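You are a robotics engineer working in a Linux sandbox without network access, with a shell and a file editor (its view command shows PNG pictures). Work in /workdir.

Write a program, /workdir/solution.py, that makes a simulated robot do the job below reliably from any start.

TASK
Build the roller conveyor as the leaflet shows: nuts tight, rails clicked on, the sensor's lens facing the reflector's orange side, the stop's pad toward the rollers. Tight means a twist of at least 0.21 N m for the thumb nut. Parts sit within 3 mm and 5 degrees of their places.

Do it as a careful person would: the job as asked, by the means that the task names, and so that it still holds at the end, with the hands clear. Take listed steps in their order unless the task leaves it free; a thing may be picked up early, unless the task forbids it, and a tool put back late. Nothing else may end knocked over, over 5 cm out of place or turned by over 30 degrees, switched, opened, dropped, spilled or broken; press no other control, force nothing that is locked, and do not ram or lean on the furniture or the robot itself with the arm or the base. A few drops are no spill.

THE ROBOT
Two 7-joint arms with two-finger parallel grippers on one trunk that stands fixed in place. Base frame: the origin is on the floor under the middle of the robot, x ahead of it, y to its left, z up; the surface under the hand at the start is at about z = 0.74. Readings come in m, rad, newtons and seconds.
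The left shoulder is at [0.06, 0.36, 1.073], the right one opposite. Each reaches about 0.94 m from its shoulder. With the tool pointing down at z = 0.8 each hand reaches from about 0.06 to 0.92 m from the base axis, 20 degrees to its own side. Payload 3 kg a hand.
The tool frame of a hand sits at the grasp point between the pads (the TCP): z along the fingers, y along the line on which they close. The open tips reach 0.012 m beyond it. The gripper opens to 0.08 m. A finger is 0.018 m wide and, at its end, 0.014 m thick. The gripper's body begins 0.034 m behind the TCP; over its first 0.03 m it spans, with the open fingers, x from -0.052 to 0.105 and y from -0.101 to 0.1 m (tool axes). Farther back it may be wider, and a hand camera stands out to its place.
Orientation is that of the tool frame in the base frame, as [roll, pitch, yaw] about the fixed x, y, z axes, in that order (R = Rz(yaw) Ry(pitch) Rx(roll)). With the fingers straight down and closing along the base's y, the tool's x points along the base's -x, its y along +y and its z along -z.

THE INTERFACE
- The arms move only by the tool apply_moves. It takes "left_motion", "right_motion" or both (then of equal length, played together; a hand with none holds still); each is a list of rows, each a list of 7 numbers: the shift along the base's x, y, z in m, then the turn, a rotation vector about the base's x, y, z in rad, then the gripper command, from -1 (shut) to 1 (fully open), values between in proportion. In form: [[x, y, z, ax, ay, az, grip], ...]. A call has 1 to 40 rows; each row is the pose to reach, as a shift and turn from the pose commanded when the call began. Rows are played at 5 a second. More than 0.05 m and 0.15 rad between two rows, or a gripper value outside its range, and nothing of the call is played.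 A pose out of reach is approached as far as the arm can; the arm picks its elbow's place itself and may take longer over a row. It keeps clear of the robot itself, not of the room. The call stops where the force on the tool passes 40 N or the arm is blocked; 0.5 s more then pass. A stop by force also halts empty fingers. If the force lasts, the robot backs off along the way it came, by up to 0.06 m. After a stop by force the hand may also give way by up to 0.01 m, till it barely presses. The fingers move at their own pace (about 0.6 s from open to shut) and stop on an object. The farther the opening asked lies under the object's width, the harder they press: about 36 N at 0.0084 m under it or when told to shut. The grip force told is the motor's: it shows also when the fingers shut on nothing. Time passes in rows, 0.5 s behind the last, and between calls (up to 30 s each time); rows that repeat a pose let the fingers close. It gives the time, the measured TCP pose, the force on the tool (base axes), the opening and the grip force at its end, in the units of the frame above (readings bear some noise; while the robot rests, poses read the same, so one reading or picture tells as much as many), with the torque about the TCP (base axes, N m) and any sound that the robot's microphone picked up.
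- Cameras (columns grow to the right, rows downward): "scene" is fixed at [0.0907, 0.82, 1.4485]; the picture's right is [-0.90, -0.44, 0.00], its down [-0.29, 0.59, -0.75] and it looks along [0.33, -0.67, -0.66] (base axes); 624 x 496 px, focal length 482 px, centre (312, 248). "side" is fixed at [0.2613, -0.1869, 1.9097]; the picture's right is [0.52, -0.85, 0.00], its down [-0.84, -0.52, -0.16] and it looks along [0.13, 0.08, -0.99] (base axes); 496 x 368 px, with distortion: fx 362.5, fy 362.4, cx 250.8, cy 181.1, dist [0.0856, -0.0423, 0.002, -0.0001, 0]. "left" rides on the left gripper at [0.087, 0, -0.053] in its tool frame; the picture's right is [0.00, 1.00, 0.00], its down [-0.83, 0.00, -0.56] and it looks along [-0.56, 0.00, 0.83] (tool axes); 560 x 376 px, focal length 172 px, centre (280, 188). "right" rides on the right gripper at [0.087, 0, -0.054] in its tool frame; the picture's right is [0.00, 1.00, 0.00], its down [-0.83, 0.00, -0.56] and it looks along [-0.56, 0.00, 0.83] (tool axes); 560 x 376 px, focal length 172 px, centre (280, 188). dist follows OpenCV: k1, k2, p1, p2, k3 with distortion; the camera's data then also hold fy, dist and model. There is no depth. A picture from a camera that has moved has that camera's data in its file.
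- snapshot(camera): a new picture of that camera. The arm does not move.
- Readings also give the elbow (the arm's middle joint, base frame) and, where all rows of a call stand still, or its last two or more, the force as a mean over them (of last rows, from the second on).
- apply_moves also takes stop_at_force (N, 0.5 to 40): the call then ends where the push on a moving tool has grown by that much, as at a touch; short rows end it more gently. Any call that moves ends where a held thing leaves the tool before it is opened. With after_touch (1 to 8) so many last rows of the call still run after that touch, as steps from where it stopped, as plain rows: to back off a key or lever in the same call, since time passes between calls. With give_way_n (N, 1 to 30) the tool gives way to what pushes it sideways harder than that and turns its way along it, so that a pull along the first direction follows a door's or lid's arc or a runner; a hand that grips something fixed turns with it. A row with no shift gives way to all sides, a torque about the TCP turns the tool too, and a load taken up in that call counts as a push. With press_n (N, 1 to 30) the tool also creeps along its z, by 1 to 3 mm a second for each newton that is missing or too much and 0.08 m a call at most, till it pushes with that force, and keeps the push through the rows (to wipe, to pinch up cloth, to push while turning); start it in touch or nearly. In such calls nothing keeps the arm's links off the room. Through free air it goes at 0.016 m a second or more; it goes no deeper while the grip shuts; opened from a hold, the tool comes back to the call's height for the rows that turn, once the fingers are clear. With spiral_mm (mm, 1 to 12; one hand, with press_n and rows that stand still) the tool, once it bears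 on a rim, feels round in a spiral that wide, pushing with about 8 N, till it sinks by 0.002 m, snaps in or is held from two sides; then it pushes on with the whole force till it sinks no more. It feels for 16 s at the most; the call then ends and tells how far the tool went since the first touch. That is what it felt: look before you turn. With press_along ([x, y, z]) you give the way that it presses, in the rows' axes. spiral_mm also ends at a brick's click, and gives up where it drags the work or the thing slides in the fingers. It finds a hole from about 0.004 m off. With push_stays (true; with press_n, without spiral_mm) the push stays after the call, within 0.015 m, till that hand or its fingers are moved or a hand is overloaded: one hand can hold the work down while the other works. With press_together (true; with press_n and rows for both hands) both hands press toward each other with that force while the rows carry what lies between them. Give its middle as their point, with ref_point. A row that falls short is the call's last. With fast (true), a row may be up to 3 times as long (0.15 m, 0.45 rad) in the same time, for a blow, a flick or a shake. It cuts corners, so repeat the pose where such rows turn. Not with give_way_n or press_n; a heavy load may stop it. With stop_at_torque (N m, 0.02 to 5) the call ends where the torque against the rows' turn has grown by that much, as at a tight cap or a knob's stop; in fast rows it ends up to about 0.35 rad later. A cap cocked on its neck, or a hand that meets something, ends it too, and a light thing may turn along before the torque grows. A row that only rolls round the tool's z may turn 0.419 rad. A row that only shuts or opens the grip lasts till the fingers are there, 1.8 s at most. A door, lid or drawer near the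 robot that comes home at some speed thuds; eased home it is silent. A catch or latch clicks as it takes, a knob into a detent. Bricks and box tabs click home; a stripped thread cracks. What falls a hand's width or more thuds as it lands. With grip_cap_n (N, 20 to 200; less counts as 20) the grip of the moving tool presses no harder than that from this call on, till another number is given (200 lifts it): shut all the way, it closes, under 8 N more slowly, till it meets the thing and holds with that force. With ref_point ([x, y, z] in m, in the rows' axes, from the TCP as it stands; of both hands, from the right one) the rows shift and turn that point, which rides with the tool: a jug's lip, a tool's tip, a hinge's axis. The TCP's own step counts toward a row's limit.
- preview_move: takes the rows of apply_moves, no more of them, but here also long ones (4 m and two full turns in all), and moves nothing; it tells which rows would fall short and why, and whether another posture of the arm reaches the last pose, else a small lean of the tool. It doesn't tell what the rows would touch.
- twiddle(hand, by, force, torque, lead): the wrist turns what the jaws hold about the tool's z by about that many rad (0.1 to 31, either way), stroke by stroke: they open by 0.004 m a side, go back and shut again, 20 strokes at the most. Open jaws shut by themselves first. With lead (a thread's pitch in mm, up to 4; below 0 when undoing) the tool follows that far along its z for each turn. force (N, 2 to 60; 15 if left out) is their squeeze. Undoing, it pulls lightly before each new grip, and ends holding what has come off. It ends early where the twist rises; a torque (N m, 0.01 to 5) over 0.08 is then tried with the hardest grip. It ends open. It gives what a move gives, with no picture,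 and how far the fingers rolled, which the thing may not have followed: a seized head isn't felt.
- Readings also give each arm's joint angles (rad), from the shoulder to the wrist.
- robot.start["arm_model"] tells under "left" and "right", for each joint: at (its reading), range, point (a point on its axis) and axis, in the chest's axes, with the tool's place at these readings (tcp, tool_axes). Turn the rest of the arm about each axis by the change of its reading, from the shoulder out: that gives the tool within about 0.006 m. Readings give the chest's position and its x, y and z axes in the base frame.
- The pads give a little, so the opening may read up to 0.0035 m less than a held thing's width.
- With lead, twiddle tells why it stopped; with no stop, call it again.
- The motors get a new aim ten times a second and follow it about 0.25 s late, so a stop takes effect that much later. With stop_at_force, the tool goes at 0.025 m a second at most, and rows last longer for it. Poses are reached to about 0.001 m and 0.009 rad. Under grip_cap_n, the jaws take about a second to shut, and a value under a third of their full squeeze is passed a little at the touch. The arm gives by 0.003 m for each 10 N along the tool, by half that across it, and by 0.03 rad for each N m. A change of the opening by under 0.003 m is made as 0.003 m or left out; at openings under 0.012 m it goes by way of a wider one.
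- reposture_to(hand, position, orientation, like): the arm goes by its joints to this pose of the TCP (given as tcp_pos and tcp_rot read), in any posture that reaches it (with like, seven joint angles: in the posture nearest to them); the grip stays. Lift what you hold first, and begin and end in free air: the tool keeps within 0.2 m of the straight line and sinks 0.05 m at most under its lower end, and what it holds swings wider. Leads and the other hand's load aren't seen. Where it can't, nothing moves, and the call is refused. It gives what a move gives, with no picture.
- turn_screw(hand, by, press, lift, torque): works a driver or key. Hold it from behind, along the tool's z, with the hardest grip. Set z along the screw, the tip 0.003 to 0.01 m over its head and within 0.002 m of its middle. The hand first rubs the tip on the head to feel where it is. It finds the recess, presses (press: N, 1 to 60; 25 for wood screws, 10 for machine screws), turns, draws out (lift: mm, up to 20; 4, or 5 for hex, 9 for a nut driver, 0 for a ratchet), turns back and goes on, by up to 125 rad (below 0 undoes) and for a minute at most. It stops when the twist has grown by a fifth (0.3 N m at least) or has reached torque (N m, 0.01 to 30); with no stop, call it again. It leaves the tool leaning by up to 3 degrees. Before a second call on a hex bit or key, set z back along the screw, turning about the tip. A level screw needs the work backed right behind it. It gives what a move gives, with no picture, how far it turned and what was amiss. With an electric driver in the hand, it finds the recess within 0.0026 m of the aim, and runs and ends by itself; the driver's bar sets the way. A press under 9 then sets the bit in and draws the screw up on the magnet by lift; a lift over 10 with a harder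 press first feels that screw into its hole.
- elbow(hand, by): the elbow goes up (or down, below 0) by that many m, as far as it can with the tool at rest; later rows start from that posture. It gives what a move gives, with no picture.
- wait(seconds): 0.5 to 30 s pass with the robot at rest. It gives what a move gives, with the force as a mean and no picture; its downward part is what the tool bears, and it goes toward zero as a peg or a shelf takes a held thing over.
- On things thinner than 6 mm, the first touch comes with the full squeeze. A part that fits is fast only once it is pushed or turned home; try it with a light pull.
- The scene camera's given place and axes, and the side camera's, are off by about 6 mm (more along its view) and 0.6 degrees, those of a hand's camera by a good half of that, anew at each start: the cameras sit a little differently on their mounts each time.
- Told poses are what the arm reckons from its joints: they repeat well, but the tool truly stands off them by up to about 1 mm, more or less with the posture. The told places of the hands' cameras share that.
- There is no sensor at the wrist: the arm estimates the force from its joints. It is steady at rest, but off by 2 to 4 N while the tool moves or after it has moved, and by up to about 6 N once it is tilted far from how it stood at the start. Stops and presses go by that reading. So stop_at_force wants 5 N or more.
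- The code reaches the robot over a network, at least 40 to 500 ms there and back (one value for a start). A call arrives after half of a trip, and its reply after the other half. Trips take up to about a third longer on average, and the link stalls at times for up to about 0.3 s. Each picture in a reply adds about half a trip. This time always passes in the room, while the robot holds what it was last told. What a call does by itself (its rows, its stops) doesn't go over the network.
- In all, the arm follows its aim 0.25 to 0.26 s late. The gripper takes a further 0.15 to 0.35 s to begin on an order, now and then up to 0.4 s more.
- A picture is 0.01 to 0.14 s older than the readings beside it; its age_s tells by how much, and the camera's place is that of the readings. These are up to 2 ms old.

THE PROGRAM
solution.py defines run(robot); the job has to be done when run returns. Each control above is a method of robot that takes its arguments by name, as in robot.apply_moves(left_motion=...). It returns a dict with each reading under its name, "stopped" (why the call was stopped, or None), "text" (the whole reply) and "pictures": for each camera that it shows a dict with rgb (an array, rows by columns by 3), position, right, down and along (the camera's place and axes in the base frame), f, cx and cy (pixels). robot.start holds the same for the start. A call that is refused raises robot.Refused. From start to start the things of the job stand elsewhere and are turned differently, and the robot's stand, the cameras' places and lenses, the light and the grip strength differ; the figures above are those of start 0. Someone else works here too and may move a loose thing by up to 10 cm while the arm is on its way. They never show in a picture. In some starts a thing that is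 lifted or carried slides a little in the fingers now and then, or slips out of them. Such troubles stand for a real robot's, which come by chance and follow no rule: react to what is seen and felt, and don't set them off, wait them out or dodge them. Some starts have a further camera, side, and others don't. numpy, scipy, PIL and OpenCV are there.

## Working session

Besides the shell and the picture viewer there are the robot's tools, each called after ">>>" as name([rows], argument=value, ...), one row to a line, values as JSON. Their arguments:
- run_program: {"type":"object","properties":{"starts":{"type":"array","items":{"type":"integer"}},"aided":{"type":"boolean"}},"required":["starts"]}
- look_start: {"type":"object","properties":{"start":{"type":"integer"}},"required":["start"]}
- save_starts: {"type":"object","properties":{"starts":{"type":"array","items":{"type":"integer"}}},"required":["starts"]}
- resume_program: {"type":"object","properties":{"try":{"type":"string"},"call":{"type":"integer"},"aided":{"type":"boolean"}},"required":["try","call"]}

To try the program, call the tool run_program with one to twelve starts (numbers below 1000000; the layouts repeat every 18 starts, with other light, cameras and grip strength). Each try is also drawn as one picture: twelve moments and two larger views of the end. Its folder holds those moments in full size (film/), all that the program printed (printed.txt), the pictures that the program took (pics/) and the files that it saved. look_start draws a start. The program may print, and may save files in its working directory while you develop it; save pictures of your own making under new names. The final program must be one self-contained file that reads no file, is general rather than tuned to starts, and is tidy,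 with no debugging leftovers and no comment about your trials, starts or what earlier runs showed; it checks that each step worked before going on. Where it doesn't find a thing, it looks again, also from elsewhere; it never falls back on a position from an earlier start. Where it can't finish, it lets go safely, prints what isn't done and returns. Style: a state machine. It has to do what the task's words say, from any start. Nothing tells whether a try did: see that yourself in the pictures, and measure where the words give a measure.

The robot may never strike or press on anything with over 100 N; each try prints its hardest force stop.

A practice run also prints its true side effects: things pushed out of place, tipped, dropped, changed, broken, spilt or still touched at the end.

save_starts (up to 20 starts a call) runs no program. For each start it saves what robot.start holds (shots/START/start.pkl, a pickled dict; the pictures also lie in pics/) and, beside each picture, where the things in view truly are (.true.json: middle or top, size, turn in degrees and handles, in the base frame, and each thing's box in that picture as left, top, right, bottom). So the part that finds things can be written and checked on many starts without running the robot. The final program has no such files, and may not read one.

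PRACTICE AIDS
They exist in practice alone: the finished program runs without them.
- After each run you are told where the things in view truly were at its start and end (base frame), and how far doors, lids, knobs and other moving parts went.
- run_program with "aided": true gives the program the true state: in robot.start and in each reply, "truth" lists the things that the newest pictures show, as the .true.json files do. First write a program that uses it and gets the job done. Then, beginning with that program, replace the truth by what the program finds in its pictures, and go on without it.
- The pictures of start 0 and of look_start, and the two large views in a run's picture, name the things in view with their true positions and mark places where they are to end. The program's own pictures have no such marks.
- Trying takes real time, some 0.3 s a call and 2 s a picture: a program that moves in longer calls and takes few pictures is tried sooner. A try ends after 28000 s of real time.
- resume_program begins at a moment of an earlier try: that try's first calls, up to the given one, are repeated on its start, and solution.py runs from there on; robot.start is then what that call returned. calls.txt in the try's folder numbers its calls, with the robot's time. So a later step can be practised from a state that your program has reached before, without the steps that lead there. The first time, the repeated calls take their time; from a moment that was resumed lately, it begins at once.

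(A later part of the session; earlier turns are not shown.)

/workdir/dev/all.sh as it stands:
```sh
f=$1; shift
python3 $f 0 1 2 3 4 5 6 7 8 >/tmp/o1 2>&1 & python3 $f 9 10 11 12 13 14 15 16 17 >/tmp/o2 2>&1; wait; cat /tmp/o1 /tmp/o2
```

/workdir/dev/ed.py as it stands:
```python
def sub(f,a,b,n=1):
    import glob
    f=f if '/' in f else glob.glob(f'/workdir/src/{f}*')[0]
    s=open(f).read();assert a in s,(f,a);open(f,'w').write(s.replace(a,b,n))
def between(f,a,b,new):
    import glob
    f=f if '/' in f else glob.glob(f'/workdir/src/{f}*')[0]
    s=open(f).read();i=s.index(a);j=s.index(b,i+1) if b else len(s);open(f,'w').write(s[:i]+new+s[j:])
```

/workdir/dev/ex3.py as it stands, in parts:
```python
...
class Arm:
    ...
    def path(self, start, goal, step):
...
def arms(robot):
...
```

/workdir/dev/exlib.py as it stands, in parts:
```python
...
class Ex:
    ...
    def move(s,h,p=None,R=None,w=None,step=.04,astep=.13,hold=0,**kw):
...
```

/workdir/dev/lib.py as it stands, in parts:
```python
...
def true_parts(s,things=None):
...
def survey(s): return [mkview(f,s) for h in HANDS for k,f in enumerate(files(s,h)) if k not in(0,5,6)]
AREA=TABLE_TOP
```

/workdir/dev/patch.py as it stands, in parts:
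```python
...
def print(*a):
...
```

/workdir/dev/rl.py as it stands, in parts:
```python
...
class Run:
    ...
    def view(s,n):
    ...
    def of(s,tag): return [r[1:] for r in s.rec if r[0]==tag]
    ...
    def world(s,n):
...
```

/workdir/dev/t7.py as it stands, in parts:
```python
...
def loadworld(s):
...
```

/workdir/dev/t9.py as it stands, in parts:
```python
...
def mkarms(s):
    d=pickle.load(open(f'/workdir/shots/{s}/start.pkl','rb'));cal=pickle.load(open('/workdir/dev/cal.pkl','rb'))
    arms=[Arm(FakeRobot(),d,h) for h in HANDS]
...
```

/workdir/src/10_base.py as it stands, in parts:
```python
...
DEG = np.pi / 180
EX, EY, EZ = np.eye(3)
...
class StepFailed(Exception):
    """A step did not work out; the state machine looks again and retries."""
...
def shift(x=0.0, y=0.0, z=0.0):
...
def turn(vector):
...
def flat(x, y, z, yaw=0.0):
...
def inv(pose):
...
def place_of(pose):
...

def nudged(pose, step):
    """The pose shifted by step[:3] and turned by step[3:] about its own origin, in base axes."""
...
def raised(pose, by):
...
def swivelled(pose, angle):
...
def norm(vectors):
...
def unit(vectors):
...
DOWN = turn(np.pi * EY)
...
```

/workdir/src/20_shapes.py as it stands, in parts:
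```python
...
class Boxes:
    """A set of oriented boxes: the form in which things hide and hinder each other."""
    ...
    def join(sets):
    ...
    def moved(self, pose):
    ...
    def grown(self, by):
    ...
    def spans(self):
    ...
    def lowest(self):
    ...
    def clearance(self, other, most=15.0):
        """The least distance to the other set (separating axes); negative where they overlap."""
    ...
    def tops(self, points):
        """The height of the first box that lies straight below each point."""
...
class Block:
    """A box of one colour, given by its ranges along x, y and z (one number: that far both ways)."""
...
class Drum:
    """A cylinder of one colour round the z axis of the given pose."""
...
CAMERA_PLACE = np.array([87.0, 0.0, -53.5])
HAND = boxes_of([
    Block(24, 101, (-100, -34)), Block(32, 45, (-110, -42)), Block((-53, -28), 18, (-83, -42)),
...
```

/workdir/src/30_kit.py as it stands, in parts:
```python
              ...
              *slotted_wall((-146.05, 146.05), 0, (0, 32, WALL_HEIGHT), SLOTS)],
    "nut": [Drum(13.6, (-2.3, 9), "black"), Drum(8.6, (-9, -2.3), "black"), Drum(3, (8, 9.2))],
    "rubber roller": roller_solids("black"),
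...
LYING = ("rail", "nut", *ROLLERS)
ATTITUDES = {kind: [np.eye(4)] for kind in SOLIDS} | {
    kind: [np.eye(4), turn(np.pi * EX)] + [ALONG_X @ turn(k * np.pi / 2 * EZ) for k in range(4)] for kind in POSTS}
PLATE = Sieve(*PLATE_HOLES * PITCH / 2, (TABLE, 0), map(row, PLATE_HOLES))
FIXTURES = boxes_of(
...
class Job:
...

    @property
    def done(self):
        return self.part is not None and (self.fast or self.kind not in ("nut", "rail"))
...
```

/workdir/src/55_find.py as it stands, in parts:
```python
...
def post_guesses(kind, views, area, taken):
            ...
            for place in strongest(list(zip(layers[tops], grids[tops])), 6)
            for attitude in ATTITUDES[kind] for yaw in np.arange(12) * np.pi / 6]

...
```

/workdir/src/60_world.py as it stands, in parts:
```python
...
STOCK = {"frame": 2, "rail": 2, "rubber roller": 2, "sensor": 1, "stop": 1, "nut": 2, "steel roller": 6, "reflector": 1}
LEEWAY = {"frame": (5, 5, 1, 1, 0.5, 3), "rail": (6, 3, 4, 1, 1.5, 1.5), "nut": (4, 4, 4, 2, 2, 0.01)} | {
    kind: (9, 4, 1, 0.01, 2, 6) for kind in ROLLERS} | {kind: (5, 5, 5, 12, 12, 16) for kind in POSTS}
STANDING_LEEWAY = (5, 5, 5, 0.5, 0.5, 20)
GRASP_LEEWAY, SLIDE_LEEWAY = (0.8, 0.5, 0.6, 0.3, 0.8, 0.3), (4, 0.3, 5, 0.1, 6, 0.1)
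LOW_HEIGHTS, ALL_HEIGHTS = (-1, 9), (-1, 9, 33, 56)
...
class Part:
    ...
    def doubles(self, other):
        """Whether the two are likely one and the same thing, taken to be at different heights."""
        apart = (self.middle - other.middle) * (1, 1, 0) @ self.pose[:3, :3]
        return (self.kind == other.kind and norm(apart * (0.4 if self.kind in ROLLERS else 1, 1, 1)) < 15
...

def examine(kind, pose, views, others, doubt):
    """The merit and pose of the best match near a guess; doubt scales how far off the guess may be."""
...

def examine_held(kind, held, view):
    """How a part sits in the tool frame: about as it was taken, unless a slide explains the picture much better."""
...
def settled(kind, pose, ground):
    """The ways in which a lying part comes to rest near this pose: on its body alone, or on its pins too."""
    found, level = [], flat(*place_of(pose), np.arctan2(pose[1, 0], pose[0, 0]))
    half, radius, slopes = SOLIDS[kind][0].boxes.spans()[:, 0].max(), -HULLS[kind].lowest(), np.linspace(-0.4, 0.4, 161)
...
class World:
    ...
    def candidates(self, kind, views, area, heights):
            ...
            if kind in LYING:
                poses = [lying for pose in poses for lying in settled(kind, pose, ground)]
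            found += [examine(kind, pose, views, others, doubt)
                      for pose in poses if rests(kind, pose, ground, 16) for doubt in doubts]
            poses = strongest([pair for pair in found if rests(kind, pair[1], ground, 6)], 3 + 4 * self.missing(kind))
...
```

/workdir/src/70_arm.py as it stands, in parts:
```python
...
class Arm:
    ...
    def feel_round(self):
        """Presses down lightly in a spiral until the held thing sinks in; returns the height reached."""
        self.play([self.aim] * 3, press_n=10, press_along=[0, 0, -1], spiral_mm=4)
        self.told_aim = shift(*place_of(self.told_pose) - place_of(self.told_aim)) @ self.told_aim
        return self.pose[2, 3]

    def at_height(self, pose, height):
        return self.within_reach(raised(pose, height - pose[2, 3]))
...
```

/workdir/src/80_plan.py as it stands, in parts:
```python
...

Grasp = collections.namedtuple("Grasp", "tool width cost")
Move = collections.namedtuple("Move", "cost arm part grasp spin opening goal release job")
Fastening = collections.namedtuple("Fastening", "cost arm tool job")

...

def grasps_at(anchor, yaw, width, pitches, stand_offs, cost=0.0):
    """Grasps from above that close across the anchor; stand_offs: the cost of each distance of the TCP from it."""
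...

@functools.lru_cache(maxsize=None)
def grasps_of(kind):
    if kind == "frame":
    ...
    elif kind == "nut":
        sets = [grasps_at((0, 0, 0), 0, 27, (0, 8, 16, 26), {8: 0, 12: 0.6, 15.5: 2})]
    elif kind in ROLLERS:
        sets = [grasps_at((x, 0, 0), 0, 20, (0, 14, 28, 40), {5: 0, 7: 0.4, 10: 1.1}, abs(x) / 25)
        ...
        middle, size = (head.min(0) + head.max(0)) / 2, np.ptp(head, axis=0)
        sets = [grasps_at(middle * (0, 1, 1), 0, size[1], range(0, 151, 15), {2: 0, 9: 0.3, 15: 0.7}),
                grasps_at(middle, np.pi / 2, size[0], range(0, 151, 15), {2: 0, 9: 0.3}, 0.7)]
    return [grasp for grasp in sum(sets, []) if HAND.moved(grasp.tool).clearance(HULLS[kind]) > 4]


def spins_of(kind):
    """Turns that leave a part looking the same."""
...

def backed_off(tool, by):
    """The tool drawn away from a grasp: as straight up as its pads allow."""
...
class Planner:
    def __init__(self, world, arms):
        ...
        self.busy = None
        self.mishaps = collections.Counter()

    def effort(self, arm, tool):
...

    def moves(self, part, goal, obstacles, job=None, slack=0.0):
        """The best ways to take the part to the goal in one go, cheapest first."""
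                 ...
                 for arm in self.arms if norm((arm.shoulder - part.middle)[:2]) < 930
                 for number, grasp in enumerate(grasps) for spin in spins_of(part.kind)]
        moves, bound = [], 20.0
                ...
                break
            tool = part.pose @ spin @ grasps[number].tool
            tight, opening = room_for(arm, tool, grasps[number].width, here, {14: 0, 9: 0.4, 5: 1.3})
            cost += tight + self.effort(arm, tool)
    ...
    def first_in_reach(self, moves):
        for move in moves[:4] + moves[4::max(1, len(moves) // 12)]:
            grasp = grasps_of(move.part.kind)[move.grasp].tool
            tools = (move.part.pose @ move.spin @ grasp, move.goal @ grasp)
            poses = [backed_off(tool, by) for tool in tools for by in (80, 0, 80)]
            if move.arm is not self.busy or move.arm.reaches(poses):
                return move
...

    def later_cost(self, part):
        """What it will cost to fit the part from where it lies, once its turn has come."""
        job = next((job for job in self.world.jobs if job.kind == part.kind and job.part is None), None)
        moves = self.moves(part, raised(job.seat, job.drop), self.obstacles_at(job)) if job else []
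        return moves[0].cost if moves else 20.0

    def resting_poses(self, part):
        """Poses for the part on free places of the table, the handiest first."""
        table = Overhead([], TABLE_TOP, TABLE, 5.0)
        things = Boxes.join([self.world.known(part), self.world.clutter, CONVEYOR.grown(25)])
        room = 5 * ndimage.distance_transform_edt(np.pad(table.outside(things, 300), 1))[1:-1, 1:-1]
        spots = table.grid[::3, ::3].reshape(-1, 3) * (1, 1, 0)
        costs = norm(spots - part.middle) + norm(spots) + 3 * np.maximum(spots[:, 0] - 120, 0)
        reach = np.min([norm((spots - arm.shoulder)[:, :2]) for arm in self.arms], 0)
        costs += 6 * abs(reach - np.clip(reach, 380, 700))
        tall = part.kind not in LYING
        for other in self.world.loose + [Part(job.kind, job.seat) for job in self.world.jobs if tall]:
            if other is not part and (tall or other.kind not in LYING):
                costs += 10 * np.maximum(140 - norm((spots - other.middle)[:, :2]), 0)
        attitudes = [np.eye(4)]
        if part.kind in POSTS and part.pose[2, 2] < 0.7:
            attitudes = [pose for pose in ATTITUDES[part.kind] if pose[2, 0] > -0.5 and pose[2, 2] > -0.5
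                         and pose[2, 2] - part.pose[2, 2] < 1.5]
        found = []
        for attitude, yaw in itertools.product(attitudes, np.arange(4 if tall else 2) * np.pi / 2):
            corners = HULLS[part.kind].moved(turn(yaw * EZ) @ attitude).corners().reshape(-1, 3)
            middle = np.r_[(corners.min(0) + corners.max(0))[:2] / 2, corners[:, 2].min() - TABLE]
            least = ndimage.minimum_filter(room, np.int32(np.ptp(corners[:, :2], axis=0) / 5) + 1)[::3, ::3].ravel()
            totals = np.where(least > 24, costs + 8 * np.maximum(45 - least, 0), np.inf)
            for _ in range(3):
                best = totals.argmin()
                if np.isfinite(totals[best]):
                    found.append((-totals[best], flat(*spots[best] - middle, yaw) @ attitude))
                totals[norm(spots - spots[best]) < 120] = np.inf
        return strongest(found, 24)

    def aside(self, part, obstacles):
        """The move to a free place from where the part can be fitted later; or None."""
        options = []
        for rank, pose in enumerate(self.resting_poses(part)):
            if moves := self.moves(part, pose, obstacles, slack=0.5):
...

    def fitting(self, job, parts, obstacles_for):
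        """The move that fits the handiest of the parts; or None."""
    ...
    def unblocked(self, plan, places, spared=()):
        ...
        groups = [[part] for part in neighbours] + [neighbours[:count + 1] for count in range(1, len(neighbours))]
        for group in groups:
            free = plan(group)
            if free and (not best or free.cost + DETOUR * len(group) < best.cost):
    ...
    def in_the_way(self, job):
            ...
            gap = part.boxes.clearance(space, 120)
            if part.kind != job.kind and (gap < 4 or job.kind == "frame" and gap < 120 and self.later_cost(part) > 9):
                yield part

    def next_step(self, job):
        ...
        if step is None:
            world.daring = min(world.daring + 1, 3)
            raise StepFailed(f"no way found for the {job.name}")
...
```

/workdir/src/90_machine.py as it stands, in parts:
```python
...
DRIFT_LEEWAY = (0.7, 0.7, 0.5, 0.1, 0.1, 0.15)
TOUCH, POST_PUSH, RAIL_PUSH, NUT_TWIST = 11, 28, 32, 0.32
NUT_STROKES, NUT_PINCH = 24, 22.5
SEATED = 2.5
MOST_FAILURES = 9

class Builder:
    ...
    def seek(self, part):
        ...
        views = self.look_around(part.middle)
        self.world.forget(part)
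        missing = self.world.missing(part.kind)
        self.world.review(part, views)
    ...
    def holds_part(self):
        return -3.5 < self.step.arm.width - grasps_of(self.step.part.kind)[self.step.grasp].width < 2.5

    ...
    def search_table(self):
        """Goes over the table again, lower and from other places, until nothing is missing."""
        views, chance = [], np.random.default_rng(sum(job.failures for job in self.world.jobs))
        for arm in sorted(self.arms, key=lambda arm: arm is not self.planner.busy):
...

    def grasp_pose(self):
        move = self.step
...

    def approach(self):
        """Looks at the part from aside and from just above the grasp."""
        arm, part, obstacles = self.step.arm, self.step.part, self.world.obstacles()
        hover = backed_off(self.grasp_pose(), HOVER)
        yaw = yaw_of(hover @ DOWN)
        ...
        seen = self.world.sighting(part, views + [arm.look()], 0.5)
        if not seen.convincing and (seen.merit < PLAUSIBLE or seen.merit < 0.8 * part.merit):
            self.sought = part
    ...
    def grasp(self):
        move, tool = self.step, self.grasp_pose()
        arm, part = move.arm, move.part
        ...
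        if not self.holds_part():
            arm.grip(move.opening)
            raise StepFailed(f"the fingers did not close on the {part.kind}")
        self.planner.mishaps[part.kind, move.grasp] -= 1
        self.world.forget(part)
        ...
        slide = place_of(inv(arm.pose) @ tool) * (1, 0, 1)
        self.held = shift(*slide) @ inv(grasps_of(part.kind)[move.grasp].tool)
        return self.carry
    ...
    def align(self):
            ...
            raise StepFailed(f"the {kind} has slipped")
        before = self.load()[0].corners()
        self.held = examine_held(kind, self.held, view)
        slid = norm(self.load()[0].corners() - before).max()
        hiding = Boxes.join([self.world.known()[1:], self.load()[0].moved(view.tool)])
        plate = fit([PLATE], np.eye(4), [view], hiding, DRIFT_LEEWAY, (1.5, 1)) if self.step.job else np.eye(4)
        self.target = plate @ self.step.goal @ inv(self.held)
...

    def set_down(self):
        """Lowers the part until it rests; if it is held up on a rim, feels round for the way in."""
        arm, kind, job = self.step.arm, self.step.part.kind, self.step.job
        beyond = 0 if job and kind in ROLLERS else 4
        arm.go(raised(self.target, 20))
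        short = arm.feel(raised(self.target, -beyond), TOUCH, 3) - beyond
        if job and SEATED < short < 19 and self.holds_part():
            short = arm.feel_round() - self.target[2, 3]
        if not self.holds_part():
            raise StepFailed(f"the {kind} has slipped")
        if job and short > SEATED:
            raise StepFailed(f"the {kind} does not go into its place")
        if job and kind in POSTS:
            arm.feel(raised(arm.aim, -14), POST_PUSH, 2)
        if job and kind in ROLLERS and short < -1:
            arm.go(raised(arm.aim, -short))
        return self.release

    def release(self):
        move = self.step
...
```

View /workdir/v/a.png

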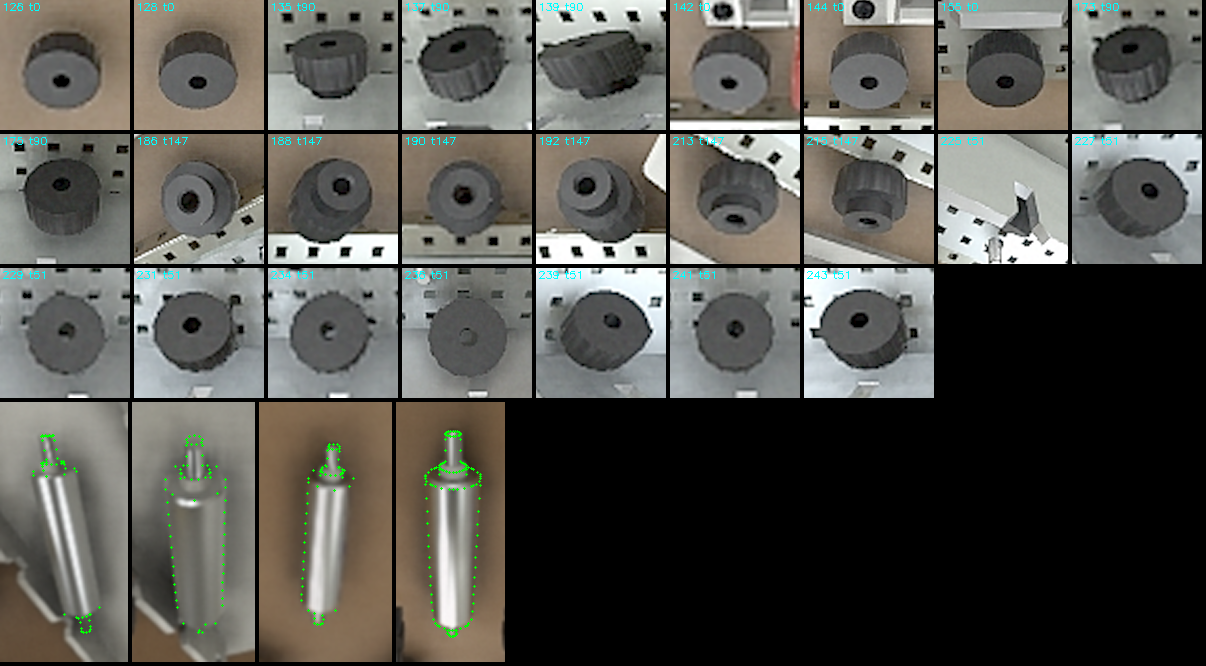

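```bash
cd /workdir/dev && cat > /tmp/e5.py <<'EOF'
import sys; sys.path.insert(0,'/workdir/dev')
from ed import *
sub('30','Drum(3, (8, 9.2))]','Drum(2.8, 9.2)]')
between('30','ATTITUDES =','PLATE = Sieve','''POST_ATTITUDES = [np.eye(4), turn(np.pi * EX)] + [ALONG_X @ turn(k * np.pi / 2 * EZ) for k in range(4)]
TUMBLES = {"nut": [turn(2 * np.pi * k / count * EZ) @ turn(tilt * DEG * EY)
                   for tilt, count in ((0, 1), (15, 1), (50, 7), (90, 9), (135, 6), (180, 1)) for k in range(count)]}
''')
sub('55','ATTITUDES[kind]','POST_ATTITUDES')
between('60','LEEWAY = {','GRASP_LEEWAY,','''LEEWAY = {"frame": (5, 5, 1, 1, 0.5, 3), "rail": (6, 3, 4, 1, 1.5, 1.5), "nut": (4, 4, 4, 18, 18, 0.01)} | {
    kind: (9, 4, 1, 0.01, 2, 6) for kind in ROLLERS} | {kind: (5, 5, 5, 12, 12, 16) for kind in POSTS}
STANDING_LEEWAY = {"nut": (4, 4, 4, 2, 2, 0.01)} | {kind: (5, 5, 5, 0.5, 0.5, 20) for kind in POSTS}
''')
between('60','def examine(kind','def examine_held','''def match(kind, pose, views, others, doubt):
    """The merit and pose of the best match near a guess; doubt scales how far off the guess may be."""
    standing = kind in STANDING_LEEWAY and abs(pose[2, 2]) > 0.985
    leeway = np.multiply((STANDING_LEEWAY if standing else LEEWAY)[kind], doubt)
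    reaches = {"frame": (2, 1)}.get(kind, np.geomspace(7 * doubt, 1.2, 3))
    if kind in LYING:
        pose, leeway, reaches = hunt(SOLIDS[kind], pose, views, others, leeway), leeway / 2, (1,)
    pose = fit(SOLIDS[kind], pose, views, others, leeway, reaches)
    return merit_of(kind, pose, views, others), pose


def examine(kind, pose, views, others, doubt):
    """Like match, in the nearest views; in full doubt it also tries whether the part has tumbled."""
    views = nearest_views(views, Part(kind, pose).middle, 5)
    found = [match(kind, pose, views, others, doubt)]
    if doubt >= 1 and kind in TUMBLES and found[0][0] > PLAUSIBLE / 2:
        level = flat(*place_of(found[0][1]), heading_of(found[0][1]))
        found += [match(kind, level @ tumble, views, others, 1.0) for tumble in TUMBLES[kind]]
        found += [match(kind, pose, views, others, 0.6) for pose in strongest(found, 4)]
    return max(found, key=lambda pair: pair[0] * (1.12 if pair[1][2, 2] > 0.997 else 1))


''')
sub('60','flat(*place_of(pose), np.arctan2(pose[1, 0], pose[0, 0]))','flat(*place_of(pose), heading_of(pose))')
sub('10','''def nudged(''','''def heading_of(pose):
    """The direction of a pose's x axis, seen from above."""
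    return np.arctan2(pose[1, 0], pose[0, 0])


def tilt_of(pose):
    return np.arccos(np.clip(pose[2, 2], -1, 1))


def nudged(''')
sub('60','''                poses = [lying for pose in poses for lying in settled(kind, pose, ground)]
''','''                poses = [lying for pose in poses
                         for lying in (settled(kind, pose, ground) if tilt_of(pose) < 30 * DEG else [pose])]
''')
EOF
python3 /tmp/e5.py; cat > t21.py <<'EOF'
from rl import *
from t7 import loadworld
K='nut'
def show(tag,V,w,area,H,T):
    w.parts=[p for p in w.parts if p.kind!=K];t0=time.time();out=[]
    for j in w.jobs: j.part=None
    for m,q in w.candidates(K,V,area,H):
        p=Part(K,q,m)
        if m>.15 and w.is_new(p):
            w.parts.append(p);t=min(T,key=lambda t:norm(t[0]-q[:3,3]));out.append('m%.2f e%.1f tilt %d/%d'%(m,norm(t[0]-q[:3,3]),tilt_of(q)/DEG,t[1]))
    print(tag,'%.0fs'%(time.time()-t0),*out,sep=' | ',flush=True)
if sys.argv[1]=='r':
  r=Run('017_5')
  for ns,area,H,parts in r.of('find'):
    if len(ns)==3 and 130<ns[0]<250:
        V=[r.view(n) for n in ns];w=r.world(ns[0]);w.parts=[Part(*p) for p in parts]
        show(ns[0],V,w,area,H,[(np.multiply(t['centre'],1000)-r.o,t['tilt']) for v in V for t in v.truth if t['name']=='thumb nut'])
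else:
  for s in (0,4,5,9,12): show(s,survey(s),loadworld(s),AREA,(-1,9),[(t[1],t[3]) for t in true_parts(s) if t[0]==K])
EOF
python3 t21.py r > /tmp/o1 2>&1 & python3 t21.py s; wait; cat /tmp/o1
```

```text
0 | 11s | m0.54 e0.5 tilt 0/0 | m0.48 e0.3 tilt 0/0
4 | 11s | m0.64 e0.8 tilt 1/0 | m0.40 e0.8 tilt 0/0
5 | 11s | m0.62 e0.5 tilt 0/0 | m0.36 e0.4 tilt 0/0
9 | 12s | m0.57 e0.4 tilt 0/0 | m0.55 e0.9 tilt 0/0
12 | 14s | m0.63 e0.5 tilt 1/0 | m0.60 e0.9 tilt 1/0
135 | 7s | m0.49 e1.0 tilt 90/90
188 | 7s | m0.50 e1.1 tilt 149/147
227 | 7s | m0.61 e0.9 tilt 50/51 | m0.18 e132.4 tilt 49/0
239 | 7s | m0.62 e1.0 tilt 52/51 | m0.27 e22.9 tilt 58/0
```

```bash
cd /workdir/dev && cat > /tmp/e6.py <<'EOF'
import sys; sys.path.insert(0,'/workdir/dev')
from ed import *
between('60','        apart = (self.middle','''    @property
    def body''','''        beside = other.body.moved(shift(z=self.middle[2] - other.middle[2]))
        return (self.kind == other.kind and self.body.clearance(beside) < -5
                and (self.kind == "nut" or abs(self.pose[:3, 0] @ other.pose[:3, 0]) > 0.9))

    @property
    def tumbled(self):
        return self.kind not in ROLLERS and tilt_of(self.pose) > 25 * DEG

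''')
sub('80','''        sets = [grasps_at((0, 0, 0), 0, 27, (0, 8, 16, 26), {8: 0, 12: 0.6, 15.5: 2})]
''','''        sets = [grasps_at((0, 0, 3), 0, 27, (0, 8, 16, 26), {5: 0, 9: 0.6, 12.5: 2}),
                grasps_at((0, 0, 3), 0, 27, range(36, 181, 12), {4: 0, 8: 0.6})]
''')
between('80','''        sets = [grasps_at(middle * (0, 1, 1)''','''    return [grasp for grasp in sum''','''        pitches = range(0, 151, 15)
        sets = [grasps_at(middle * (0, 1, 1), 0, size[1], pitches, {2: 0, 9: 0.3, 15: 0.7}),
                grasps_at(middle * (0, 1, 1) + 8 * EZ, 0, size[1], (45, 60, 75, 90), {2: 0.5, 7: 0.8}),
                grasps_at(middle, np.pi / 2, size[0], pitches, {2: 0, 9: 0.3}, 0.7)]
''')
sub('80','''    return [grasp for grasp in sum(sets, []) if HAND.moved(grasp.tool).clearance(HULLS[kind]) > 4]''',
'''    return [grasp for grasp in sum(sets, []) if HAND.moved(grasp.tool).clearance(HULLS[kind]) > 4
            and (kind not in POSTS or SOLIDS[kind][0].boxes.clearance(PAD_MIDDLE.moved(grasp.tool)) < 0)]''')
sub('20','HAND = boxes_of','PAD_MIDDLE = Block(2, 2, (0, 4)).boxes\nHAND = boxes_of')
sub('80','''            tool = part.pose @ spin @ grasps[number].tool
            tight, opening''','''            if not placings(arm, number):
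                continue
            tool = part.pose @ spin @ grasps[number].tool
            tight, opening''')
between('80','    def later_cost','    def fitting(','''    def later_cost(self, part):
        """What it will cost to fit the part from where it lies, once its turn has come."""
        job = next((job for job in self.world.jobs if job.kind == part.kind and job.part is None), None)
        if job and (moves := self.moves(part, raised(job.seat, job.drop), self.obstacles_at(job))):
            return moves[0].cost
        if not (job and part.tumbled):
            return 20.0
        tilt = tilt_of(part.pose)
        righted = nudged(part.pose, np.r_[0, 0, 0, min(tilt, 72 * DEG) * unit(np.cross(part.pose[:3, 2], EZ))])
        righted = raised(righted, TABLE - Part(part.kind, righted).boxes.lowest())
        return 12 * tilt + min([12] + [move.cost for move in self.moves(part, righted, self.obstacles_at(job))])

    def holder_poses(self, post):
        """Poses for the post in the holder's first free socket."""
        others = Boxes.join(part.boxes for part in self.world.parts if part is not post)
        free = (place for place in HOLDER_SOCKETS if Block(30, 30, (0, 90)).boxes.moved(shift(*place)).clearance(others) > 0)
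        return [flat(*place, SHELF, k * np.pi / 2) for place in itertools.islice(free, 1) for k in range(4)]

    def table_poses(self, part):
        """Poses for the part on free places of the table, the handiest first."""
        table = Overhead([], TABLE_TOP, TABLE, 5.0)
        things = Boxes.join([self.world.known(part), self.world.clutter, CONVEYOR.grown(25)])
        room = 5 * ndimage.distance_transform_edt(np.pad(table.outside(things, 300), 1))[1:-1, 1:-1]
        spots = table.grid[::3, ::3].reshape(-1, 3) * (1, 1, 0)
        costs = norm(spots - part.middle) + norm(spots) + 4 * abs(spots[:, 0] - np.clip(spots[:, 0], -140, 120))
        reach = np.min([norm((spots - arm.shoulder)[:, :2]) for arm in self.arms], 0)
        costs += 6 * abs(reach - np.clip(reach, 380, 560 if part.tumbled else 700))
        tall = part.kind not in LYING
        for other in self.world.loose + [Part(job.kind, job.seat) for job in self.world.jobs if tall]:
            if other is not part and (tall or other.kind not in LYING):
                costs += 10 * np.maximum(140 - norm((spots - other.middle)[:, :2]), 0)
        found = []
        for attitude, yaw in itertools.product(resting_attitudes(part), range(4 if tall or part.tumbled else 2)):
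            attitude = turn(yaw * np.pi / 2 * EZ) @ attitude
            corners = HULLS[part.kind].moved(attitude).corners().reshape(-1, 3)
            middle = np.r_[(corners.min(0) + corners.max(0))[:2] / 2, corners[:, 2].min() - TABLE]
            least = ndimage.minimum_filter(room, np.int32(np.ptp(corners[:, :2], axis=0) / 5) + 1)[::3, ::3].ravel()
            totals = np.where(least > 24, costs + 8 * np.maximum((90 if part.tumbled else 45) - least, 0), np.inf)
            for _ in range(2 if part.tumbled else 3):
                best = totals.argmin()
                if np.isfinite(totals[best]):
                    found.append((-totals[best], shift(*spots[best] - middle) @ attitude))
                totals[norm(spots - spots[best]) < 120] = np.inf
        return strongest(found, 32)

    def aside(self, part, obstacles):
        """The move to a free place from where the part can be fitted later; or None."""
        options = []
        poses = self.holder_poses(part) * (part.kind in POSTS and bool(part.tumbled)) + self.table_poses(part)
        for rank, pose in enumerate(poses):
            if moves := self.moves(part, pose, obstacles, slack=0.5):
                later = self.later_cost(Part(part.kind, pose)) + 0.1 * rank
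                options += [(-move.cost - later, move) for move in moves[:3]]
            if any(rank + 4 + 2 * worth >= 0 for worth, _ in options):
                break
        return self.first_in_reach(strongest(options, len(options)))

''')
sub('80','''def backed_off(''','''def resting_attitudes(part):
    """The ways in which a part may be put on the table; a post that has fallen is not stood on its stem again."""
    if part.tumbled and part.kind == "nut":
        tilt = tilt_of(part.pose) / DEG
        return [turn(angle * DEG * EY) for angle in (0, 18, 53, 90, 106, 180) if tilt - 80 < angle < 1.45 * tilt]
    return POST_ATTITUDES[2:] if part.tumbled and part.kind in POSTS else [np.eye(4)]


def backed_off(''')
sub('80','''        for group in groups:
''','''        if not neighbours or not (free := plan(neighbours)) or best and free.cost + DETOUR > best.cost:
            return best
        for group in groups:
''')
sub('80','''            if part.kind != job.kind and (gap < 4 or job.kind == "frame" and gap < 120 and self.later_cost(part) > 9):
''','''            beside = job.kind == "frame" and gap < 120 and not part.tumbled
            if part.kind != job.kind and (gap < 4 or beside and self.later_cost(part) > 9):
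''')
sub('80','''Move = collections.namedtuple("Move", "cost arm part grasp spin opening goal release job")
''','')
sub('80','''def grasps_at(''','''class Move(collections.namedtuple("Move", "cost arm part grasp spin opening goal release job")):
    """One arm takes a part, turned by spin, with the grasp of that number to a goal; job is None for a move aside."""

    @property
    def hold(self):
        return grasps_of(self.part.kind)[self.grasp]

    @property
    def pick(self):
        return self.part.pose @ self.spin @ self.hold.tool

    @property
    def snug(self):
        """Whether the part has to go into or onto something that fits it closely."""
        return self.job is not None or (*self.goal[:2, 3],) in HOLDER_SOCKETS


def grasps_at(''')
sub('80','''            grasp = grasps_of(move.part.kind)[move.grasp].tool
            tools = (move.part.pose @ move.spin @ grasp, move.goal @ grasp)
            poses = [backed_off(tool, by) for tool in tools for by in (80, 0, 80)]
''','''            poses = [backed_off(tool, by) for tool in (move.pick, move.goal @ move.hold.tool) for by in (80, 0, 80)]
''')
# ---- machine
between('90','    def grasp_pose','    def approach','')
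sub('90','backed_off(self.grasp_pose(), HOVER)','backed_off(self.step.pick, HOVER)')
sub('90','self.step, self.grasp_pose()','self.step, self.step.pick')
sub('90','inv(grasps_of(part.kind)[move.grasp].tool)','inv(move.hold.tool)')
sub('90','grasps_of(self.step.part.kind)[self.step.grasp].width','self.step.hold.width')
sub('90','default_rng(sum(job.failures for job in self.world.jobs))','default_rng(round(self.arms[0].readings["clock"]))')
sub('90','''        if not seen.convincing and (seen.merit < PLAUSIBLE or seen.merit < 0.8 * part.merit):''',
'''        faint = 0.85 * PLAUSIBLE if part.kind == "steel roller" else max(PLAUSIBLE, 0.8 * part.merit)
        if not seen.convincing and seen.merit < faint:''')
sub('90','''            arm.grip(move.opening)
''','''            arm.grip(move.opening)
            self.world.mirages.append(part)
''')
sub('90','(1.5, 1)) if self.step.job else','(1.5, 1)) if self.step.snug else')
sub('90','TOUCH, POST_PUSH, RAIL_PUSH, NUT_TWIST = 11, 28, 32, 0.32','TOUCH, RAIL_PUSH, NUT_TWIST = 11, 32, 0.32')
sub('90','SEATED = 2.5\n','')
between('90','    def set_down(self)','    def release(self)','''    def set_down(self):
        """Lowers the part until it rests; if it is held up on a rim, feels round for the way in."""
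        arm, kind, snug = self.step.arm, self.step.part.kind, self.step.snug
        hanging = snug and kind in ROLLERS
        beyond, slack = (0, 2.5) if hanging else (4, 3.7)
        arm.go(raised(self.target, 20))
        short = arm.feel(raised(self.target, -beyond), TOUCH, 3) - beyond
        if snug and slack < short < 19 and self.holds_part():
            arm.feel_round()
        if not self.holds_part():
            raise StepFailed(f"the {kind} has slipped")
        miss = place_of(arm.pose) - place_of(self.target)
        if snug and (miss[2] > slack or norm(miss[:2]) > 6):
            raise StepFailed(f"the {kind} does not go into its place")
        if hanging and miss[2] < -2:
            arm.go(raised(arm.aim, -miss[2]))
        return self.release

''')
sub('70','''until the held thing sinks in; returns the height reached."""''','''until the held thing sinks in."""''')
sub('70','''        return self.pose[2, 3]

''','\n')
EOF
python3 /tmp/e6.py; cat > t22.py <<'EOF'
# random tumbles at the job's turn: does the planner get there?
from t9 import *
def settle(p,pose):
    if p.kind=='nut':
        t=tilt_of(pose)/DEG;n=0 if t<39 else 53 if t<74 else 90 if t<119 else 180
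        if t>1 and t<179: pose=nudged(pose,np.r_[0,0,0,(t-n)*DEG*unit(np.cross(pose[:3,2],EZ))])
    return pose
def trial(seed,verbose=False):
    g=np.random.default_rng(seed);s=seed%18;w=loadworld(s);P=Planner(w,mkarms(s));target=w.jobs[g.choice([2,3,14,15,16])]
    for j in w.jobs:
        if j is target: break
        w.forget(next(p for p in w.loose if p.kind==j.kind));w.add(Part(j.kind,j.seat));j.fast=True
    for p in w.loose:
        if p.boxes.clearance(CONVEYOR)<4 and p.kind!=target.kind: w.forget(p)
    for p in w.loose:
        if p.kind==target.kind: w.forget(p)
    G=w.obstacles()
    while True:
        att=turn(g.choice([53,90,180])*DEG*EY) if target.kind=='nut' else POST_ATTITUDES[g.integers(2,6)]
        p=Part(target.kind,flat(g.uniform(-210,110),g.uniform(-230,300),0,g.uniform(0,7))@att)
        z=G.tops(p.boxes.corners().reshape(-1,3)+200*EZ).max();p.pose=raised(p.pose,z-p.boxes.lowest())
        if z<4 and p.boxes.clearance(G)>-.5: break
    w.add(p);out=[];t0=time.time();head='%d %s %s t%d'%(seed,p.kind,np.int32(p.middle),tilt_of(p.pose)/DEG)
    for it in range(9):
        if target.part: break
        try: st=P.next_step(target)
        except StepFailed as e: out.append('FAIL');continue
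        P.busy=st.arm;w.daring=0;t=st.goal@st.hold.tool
        out.append('%s%s%s%.0f(%d>%d)'%(st.arm.hand[0].upper(),st.part.kind[:3],':fit' if st.job else ':hold' if st.snug else ':t%d:'%(tilt_of(st.goal)/DEG),st.cost,tilt_of(st.pick@DOWN)/DEG,tilt_of(t@DOWN)/DEG))
        w.forget(st.part);w.add(Part(st.part.kind,st.job.seat if st.job else settle(st.part,st.goal)))
    print(head,'%.0fs'%(time.time()-t0),*out,flush=True)
if __name__=='__main__':
    for a in sys.argv[1:]: trial(int(a))
EOF
timeout 570 sh all.sh t22.py || cat /tmp/o1 /tmp/o2
```

```text
0 stop [ -68 -201    7] t90 7s FAIL FAIL FAIL FAIL FAIL FAIL FAIL FAIL FAIL
1 reflector [-139  227   -5] t90 1s Rref:hold8(45>45) Rref:fit1(0>0)
2 stop [-70 234  26] t90 0s Lsto:fit7(59>30)
3 stop [-167  150    0] t90 0s Rsto:fit7(44>45)
4 sensor [ 10 323  -1] t90 1s Lsen:hold7(44>45) Lsen:fit1(0>0)
5 sensor [-204  233    5] t90 0s Lsen:fit6(44>45)
6 reflector [-148  256    3] t90 0s Lref:fit7(44>45)
7 stop [ 76 236   7] t90 0s Lsto:fit10(59>30)
8 sensor [ 154 -107   14] t90 0s Lsen:t90:2(0>0) Lsen:fit6(44>45)
9 reflector [-73  39  19] t90 10s FAIL FAIL FAIL FAIL FAIL FAIL FAIL FAIL FAIL
10 sensor [-109  267   -1] t90 1s Lsen:hold7(44>45) Lsen:fit1(0>0)
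11 nut [  89 -190   13] t90 13s Rnut:t90:6(30>30) Lnut:t52:2(18>19) Lnut:fit4(36>15)
12 sensor [-89 173  12] t90 9s FAIL FAIL FAIL FAIL FAIL FAIL FAIL FAIL FAIL
13 stop [ 49 253  13] t90 0s Lsto:fit9(59>30)
14 nut [-94 142   9] t180 22s Lnut:t106:9(24>49) Lnut:t52:1(18>19) Lnut:fit3(44>7)
15 stop [-204  187   13] t90 0s Lsto:fit9(45>44)
16 reflector [-139  213   -5] t90 1s Lref:t90:1(0>0) Lref:fit7(44>45)
17 sensor [-215  101   -1] t90 1s Lsen:t90:2(15>14) Lsen:hold7(44>45) Lsen:fit1(0>0)
```

```bash
cd /workdir/dev && cat > /tmp/e7.py <<'EOF'
import sys; sys.path.insert(0,'/workdir/dev')
from ed import *
sub('80','Grasp = collections.namedtuple("Grasp", "tool width cost")','''# A rough grasp holds a part in no exact pose; it serves only to get the part out of a tight spot.
Grasp = collections.namedtuple("Grasp", "tool width cost rough", defaults=[False])''')
sub('80','{2: 0, 9: 0.3, 15: 0.7}','{2: 0, 9: 0.3, 13: 0.8, 19: 2}')
sub('80','pitches, {2: 0, 9: 0.3}, 0.7)]','pitches, {2: 0, 9: 0.3, 17: 1, 23: 2}, 0.7)]')
between('80','''    return [grasp for grasp in sum(sets''','def spins_of','''    grasps = [grasp for grasp in sum(sets, [])
              if kind not in POSTS or SOLIDS[kind][0].boxes.clearance(PAD_MIDDLE.moved(grasp.tool)) < 0]
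    if kind in POSTS + ROLLERS:
        widest = 2 * norm(SOLIDS[kind][0].boxes.spans().max(0))
        grasps += [Grasp(grasp.tool @ turn(skew * EZ), min(widest, (grasp.width + 18 * abs(np.sin(skew))) / np.cos(skew)),
                         grasp.cost + 2 + 2 * abs(skew), True)
                   for grasp in grasps if grasp.width < 60 for skew in np.array([-45, -23, 23, 45]) * DEG]
    return [grasp for grasp in grasps if HAND.moved(grasp.tool).clearance(HULLS[kind]) > 4]


''')
sub('20','Block(2, 2, (0, 4))','Block(2, 2, (0, 7))')
sub('80','def moves(self, part, goal, obstacles, job=None, slack=0.0):','def moves(self, part, goal, obstacles, job=None, slack=0.0, rough=False):')
sub('80','''                 for number, grasp in enumerate(grasps) for spin in spins_of(part.kind)]''',
'''                 for number, grasp in enumerate(grasps) if rough or not grasp.rough for spin in spins_of(part.kind)]''')
sub('80','''self.moves(part, pose, obstacles, slack=0.5):''','''self.moves(part, pose, obstacles, slack=0.5, rough=self.world.daring and not in_holder(pose)):''')
sub('80','or (*self.goal[:2, 3],) in HOLDER_SOCKETS','or in_holder(self.goal)')
sub('80','''def grasps_at(''','''def in_holder(pose):
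    return (*pose[:2, 3],) in HOLDER_SOCKETS


def grasps_at(''')
sub('80','''def spins_of(kind):''','''@functools.lru_cache(maxsize=None)
def spins_of(kind):''')
sub('80','min(world.daring + 1, 3)','min(2 * world.daring + 0.4, 3)')
sub('90','''        return -3.5 < self.step.arm.width - self.step.hold.width < 2.5''','''        width, hold = self.step.arm.width, self.step.hold
        return (8 if hold.rough else hold.width - 3.5) < width < hold.width + 2.5''')
sub('90','''        before = self.load()[0].corners()
        self.held = examine_held(kind, self.held, view)
''','''        before = self.load()[0].corners()
        if not self.step.hold.rough:
            self.held = examine_held(kind, self.held, view)
''')
sub('/workdir/dev/t22.py',"out.append('FAIL');continue","out.append('FAIL')\n        if out[-1:]==['FAIL'] and 'st' not in dir():\n            if len(out)>3: break\n            continue")
sub('/workdir/dev/t22.py',"settle(st.part,st.goal)))","settle(st.part,st.goal)));del st")
EOF
python3 /tmp/e7.py; (timeout 570 python3 t22.py 0 9 12 $(seq 18 40) > /tmp/o1 2>&1 & timeout 570 python3 t22.py $(seq 41 70) > /tmp/o2 2>&1; wait; cat /tmp/o1 /tmp/o2 | wc -l; cat /tmp/o1 /tmp/o2 | grep -E "FAIL|nut|Error" | cut -c1-200)
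```

```text
56
0 stop [ -68 -201    7] t90 15s FAIL FAIL FAIL Rsto:t90:7(14>14) Rsto:t90:0(0>0) Rsto:t90:0(0>0) Rsto:t90:0(0>0) Rsto:t90:0(0>0) Rsto:t90:0(0>0)
9 reflector [-73  39  19] t90 7s FAIL Lref:t90:6(0>0) Lref:fit6(44>45)
12 sensor [-89 173  12] t90 5s FAIL Lsen:t90:6(0>0) Lsen:fit9(30>59)
21 nut [-16 146   5] t180 100s FAIL Lnut:t180:4(0>0) Lnut:t180:2(0>0) Lnut:t180:2(0>0) Lnut:t180:2(0>0) Lnut:t180:2(0>0) Lnut:t180:2(0>0) Lnut:t180:2(0>0) Lnut:t180:2(0>0)
23 nut [  63 -120   17] t52 79s FAIL FAIL Lnut:t18:5(5>29) Lnut:fit0(0>0)
24 nut [-82  73  17] t52 2s Lnut:fit3(26>25)
27 nut [  43 -221    0] t90 25s Lref:t0:1(0>0) Lnut:t52:4(6>43) Lnut:fit2(27>25)
30 nut [ -74 -183   14] t53 6s Lsen:t0:1(0>0) Lnut:fit4(28>25)
34 nut [  68 -103   17] t52 139s FAIL FAIL FAIL FAIL
35 nut [-60 266   0] t90 5s Lnut:t52:2(18>19) Lnut:fit2(26>25)
36 nut [-85 244   1] t52 1s Lnut:fit3(26>25)
37 nut [-63 290   1] t52 1s Lnut:fit4(44>7)
38 nut [-130  148    0] t90 18s Lnut:t52:7(16>31) Lnut:fit2(26>25)
42 nut [-69 225  -6] t180 85s Lnut:t180:2(0>0) Lnut:t180:2(0>0) Lnut:t180:2(0>0) Lnut:t180:2(0>0) Lnut:t180:2(0>0) Lnut:t180:2(0>0) Lnut:t180:2(0>0) Lnut:t180:2(0>0) Lnut:t180:2(0>0)
47 nut [-104 -124   17] t52 10s Lnut:t18:3(12>29) Lnut:fit2(15>15)
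48 nut [-18  39  13] t90 43s FAIL FAIL FAIL FAIL
49 nut [-21 -25  13] t90 54s FAIL FAIL FAIL FAIL
50 sensor [114  94  14] t90 4s FAIL Lsen:t90:5(0>0) Lsen:hold7(44>45) Lsen:fit1(0>0)
51 nut [-111  -94    9] t180 25s Lnut:t106:8(24>49) Lnut:t52:1(18>19) Lnut:fit2(26>25)
54 nut [ -45 -189   14] t52 1s Rnut:fit3(28>25)
55 stop [ 66 -59  29] t90 11s FAIL FAIL FAIL FAIL
56 nut [-204  289   -6] t180 94s Lnut:t180:2(0>0) Lnut:t180:2(0>0) Lnut:t180:2(0>0) Lnut:t180:2(0>0) Lnut:t180:2(0>0) Lnut:t180:2(0>0) Lnut:t180:2(0>0) Lnut:t180:2(0>0) Lnut:t180:2(0>0)
57 nut [-60 215  -6] t180 91s Lnut:t180:3(0>0) Lnut:t180:2(0>0) Lnut:t180:2(0>0) Lnut:t180:2(0>0) Lnut:t180:2(0>0) Lnut:t180:2(0>0) Lnut:t180:2(0>0) Lnut:t180:2(0>0) Lnut:t180:2(0>0)
58 reflector [ 79 -34  19] t90 11s FAIL FAIL FAIL FAIL
60 nut [-199 -199    1] t52 5s Rnut:fit5(36>15)
65 nut [-19 -82   5] t180 72s FAIL FAIL FAIL Rnut:t106:8(24>49) Lnut:t52:1(18>19) Lnut:fit4(36>15)
66 stop [-22 214  13] t90 4s FAIL Lsto:t90:7(14>14) Lsto:fit7(44>45)
69 nut [-40 225   0] t90 3s Lnut:t52:2(18>19) Lnut:fit3(36>15)
```

```bash
cd /workdir/dev && cat > /tmp/e8.py <<'EOF'
import sys; sys.path.insert(0,'/workdir/dev')
from ed import *
sub('80','''                grasps_at((0, 0, 3), 0, 27, range(36, 181, 12), {4: 0, 8: 0.6})]''','''                grasps_at((0, 0, 3), 0, 27, range(36, 121, 12), {4: 0, 8: 0.6}),
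                grasps_at((0, 0, -2), 0, 27, (128, 134, 140, 152, 166, 180), {4: 0, 8.5: 0.6})]''')
between('80','    if kind in POSTS + ROLLERS:','    return [grasp for grasp in grasps if HAND','''    widest = 2 * norm(SOLIDS[kind][0].boxes.spans().max(0))
    for skew in np.radians({"frame": (), "rail": (), "nut": (-60, -30, 30, 60, 90)}.get(kind, (-45, -23, 23, 45))):
        grasps += [Grasp(tool @ turn(skew * EZ), min(widest, (width + 18 * abs(np.sin(skew))) / np.cos(skew)),
                         cost + 2 + abs(skew), True) for tool, width, cost, rough in grasps if width < 60 and not rough]
''')
EOF
python3 /tmp/e8.py; (timeout 570 python3 t22.py 21 23 34 48 > /tmp/o1 2>&1 & timeout 570 python3 t22.py 42 49 56 65 > /tmp/o2 2>&1; wait;  cat /tmp/o1 /tmp/o2 | cut -c1-200); python3 - <<'EOF'
from t22 import *
w=loadworld(0);P=Planner(w,mkarms(0))
for j in w.jobs[:16]: w.forget(next(p for p in w.loose if p.kind==j.kind));w.add(Part(j.kind,j.seat));j.fast=True
w.forget(w.loose[0])
for k in range(2,6):
    p=Part('stop',flat(-60,330,0,0)@POST_ATTITUDES[k]);p.pose=raised(p.pose,TABLE-p.boxes.lowest())
    print(p.pose[2,:3],[min([m.cost for y in range(4) for m in P.moves(Part('stop',swivelled(p.pose,y*np.pi/2)),g,w.obstacles())],default=None) for g in P.holder_poses(p)+[w.jobs[16].seat]])
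EOF
```

```text
21 nut [-16 146   5] t180 39s Lnut:t180:2(14>14) Lnut:t106:5(28>46) Lref:t0:0(0>0) Lref:t0:0(0>0) Lref:t0:0(0>0) Lref:t0:0(0>0) Lref:t0:0(0>0) Lref:t0:0(0>0) Lref:t0:0(0>0)
23 nut [  63 -120   17] t52 189s FAIL Lnut:t52:7(6>6) Lnut:fit3(36>15)
34 nut [  68 -103   17] t52 142s FAIL Lnut:t52:5(12>4) Lnut:fit2(26>25)
48 nut [-18  39  13] t90 111s FAIL Lnut:t90:5(16>6) Lnut:t52:1(18>19) Lnut:fit2(26>25)
42 nut [-69 225  -6] t180 23s Lnut:t106:6(28>46) Lnut:t52:1(18>19) Lnut:fit2(26>25)
49 nut [-21 -25  13] t90 115s FAIL Lnut:t90:5(16>6) Lnut:t52:1(18>19) Lnut:fit2(26>25)
56 nut [-204  289   -6] t180 15s Lnut:t106:5(28>46) Lste:t0:2(1>0) Lnut:fit8(30>59)
65 nut [-19 -82   5] t180 110s FAIL Rnut:t106:8(28>46) Lnut:t52:1(18>19) Lnut:fit4(36>15)
[-1.  0.  0.] [np.float64(6.9881606285015545), np.float64(9.640043358202917), np.float64(9.97088455243259), np.float64(7.982763851816388), None]
[-0.  1.  0.] [np.float64(8.989084560779546), np.float64(7.351813177669401), np.float64(8.718682028667988), np.float64(10.191405360191329), np.float64(8.159945679764853)]
[1. 0. 0.] [np.float64(12.050478869695665), np.float64(8.935909571909958), np.float64(8.081980457271861), None, None]
[ 0. -1.  0.] [np.float64(8.790447487040096), np.float64(10.152059186579873), np.float64(9.008863357799665), np.float64(7.3905997271887305), np.float64(9.541414262121748)]
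```

```bash
cd /workdir/dev && cat > /tmp/e9.py <<'EOF'
import sys; sys.path.insert(0,'/workdir/dev')
from ed import *
sub('80','''        return 12 * tilt + min([12] + [move.cost for move in self.moves(part, righted, self.obstacles_at(job))])
''','''        goals = self.holder_poses(part) if part.kind in POSTS else [righted]
        return 12 * tilt + min([16] + [move.cost for goal in goals for move in self.moves(part, goal, obstacles)])
''')
sub('80','''        if job and (moves := self.moves(part, raised(job.seat, job.drop), self.obstacles_at(job))):
            return moves[0].cost
        if not (job and part.tumbled):
            return 20.0
''','''        if job is None:
            return 0.0
        obstacles = self.obstacles_at(job)
        if moves := self.moves(part, raised(job.seat, job.drop), obstacles):
            return moves[0].cost
        if not part.tumbled:
            return 20.0
''')
sub('80','''        others = Boxes.join(part.boxes for part in self.world.parts if part is not post)''','''        others = Boxes.join(part.boxes for part in self.world.parts if part.kind != post.kind)''')
sub('80','''        for other in self.world.loose + [Part(job.kind, job.seat) for job in self.world.jobs if tall]:
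            if other is not part and (tall or other.kind not in LYING):
                costs += 10 * np.maximum(140 - norm((spots - other.middle)[:, :2]), 0)
''','''        shunned = self.vacated[part.kind] + [place_of(job.seat) for job in self.world.jobs if tall]
        shunned += [other.middle for other in self.world.loose if other is not part and (tall or other.kind not in LYING)]
        costs += 10 * sum(np.maximum(150 - norm((spots - place)[:, :2]), 0) for place in shunned)
''')
sub('80','''        self.mishaps = collections.Counter()
''','''        self.mishaps, self.vacated = collections.Counter(), collections.defaultdict(list)
''')
sub('90','''        self.world.forget(part)
        # The jaws''','''        self.planner.vacated[part.kind] += [part.middle] * (move.job is None)
        self.world.forget(part)
        # The jaws''')
EOF
python3 /tmp/e9.py; (timeout 570 python3 t22.py 21 > /tmp/o1 2>&1 & timeout 570 python3 t22.py 0 > /tmp/o2 2>&1; python3 t9.py 0 10 >> /tmp/o2; wait;  cat /tmp/o1 /tmp/o2 | cut -c1-400); cd ..; python3 dev/build.py
```

```text
21 nut [-16 146   5] t180 40s Lnut:t180:2(14>14) Lnut:t106:5(28>46) Lref:t0:0(0>0) Lref:t0:0(0>0) Lref:t0:0(0>0) Lref:t0:0(0>0) Lref:t0:0(0>0) Lref:t0:0(0>0) Lref:t0:0(0>0)
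0 stop [ -68 -201    7] t90 12s FAIL FAIL FAIL Rsto:t90:6(0>0) Rsto:hold9(30>59) Rsto:fit0(0>0)
0 63s L*ASIDE*ste1.0 R*ASIDE*ste1.0 R*ASIDE*ste0.5 Lfra0.6 Lfra0.2 Lnut0.1 LS0.0 Lnut0.2 LS1.4 Rrub2.6 Rrub2.8 Rste0.2 Rste0.6 Rste0.6 Rste1.1 Rste1.6 Lste1.3 Rrai0.8 Rrai1.7 Rref0.9 Rsen9.3 L*ASIDE*sto8.3 Lsto9.0
10 74s R*ASIDE*rub1.1 L*ASIDE*ste1.1 L*ASIDE*ste0.4 Lfra2.4 Lfra0.3 Lnut0.1 LS0.0 Lnut0.8 L*ASIDE*sto0.3 LS0.0 Rrub0.9 Rrub0.3 Lste0.6 Lste0.5 Lste0.5 Lste1.7 Lste3.1 Rste3.2 Rrai0.3 Rrai1.0 Lref1.4 Lsen0.8 Lsto0.8
2202 lines
```

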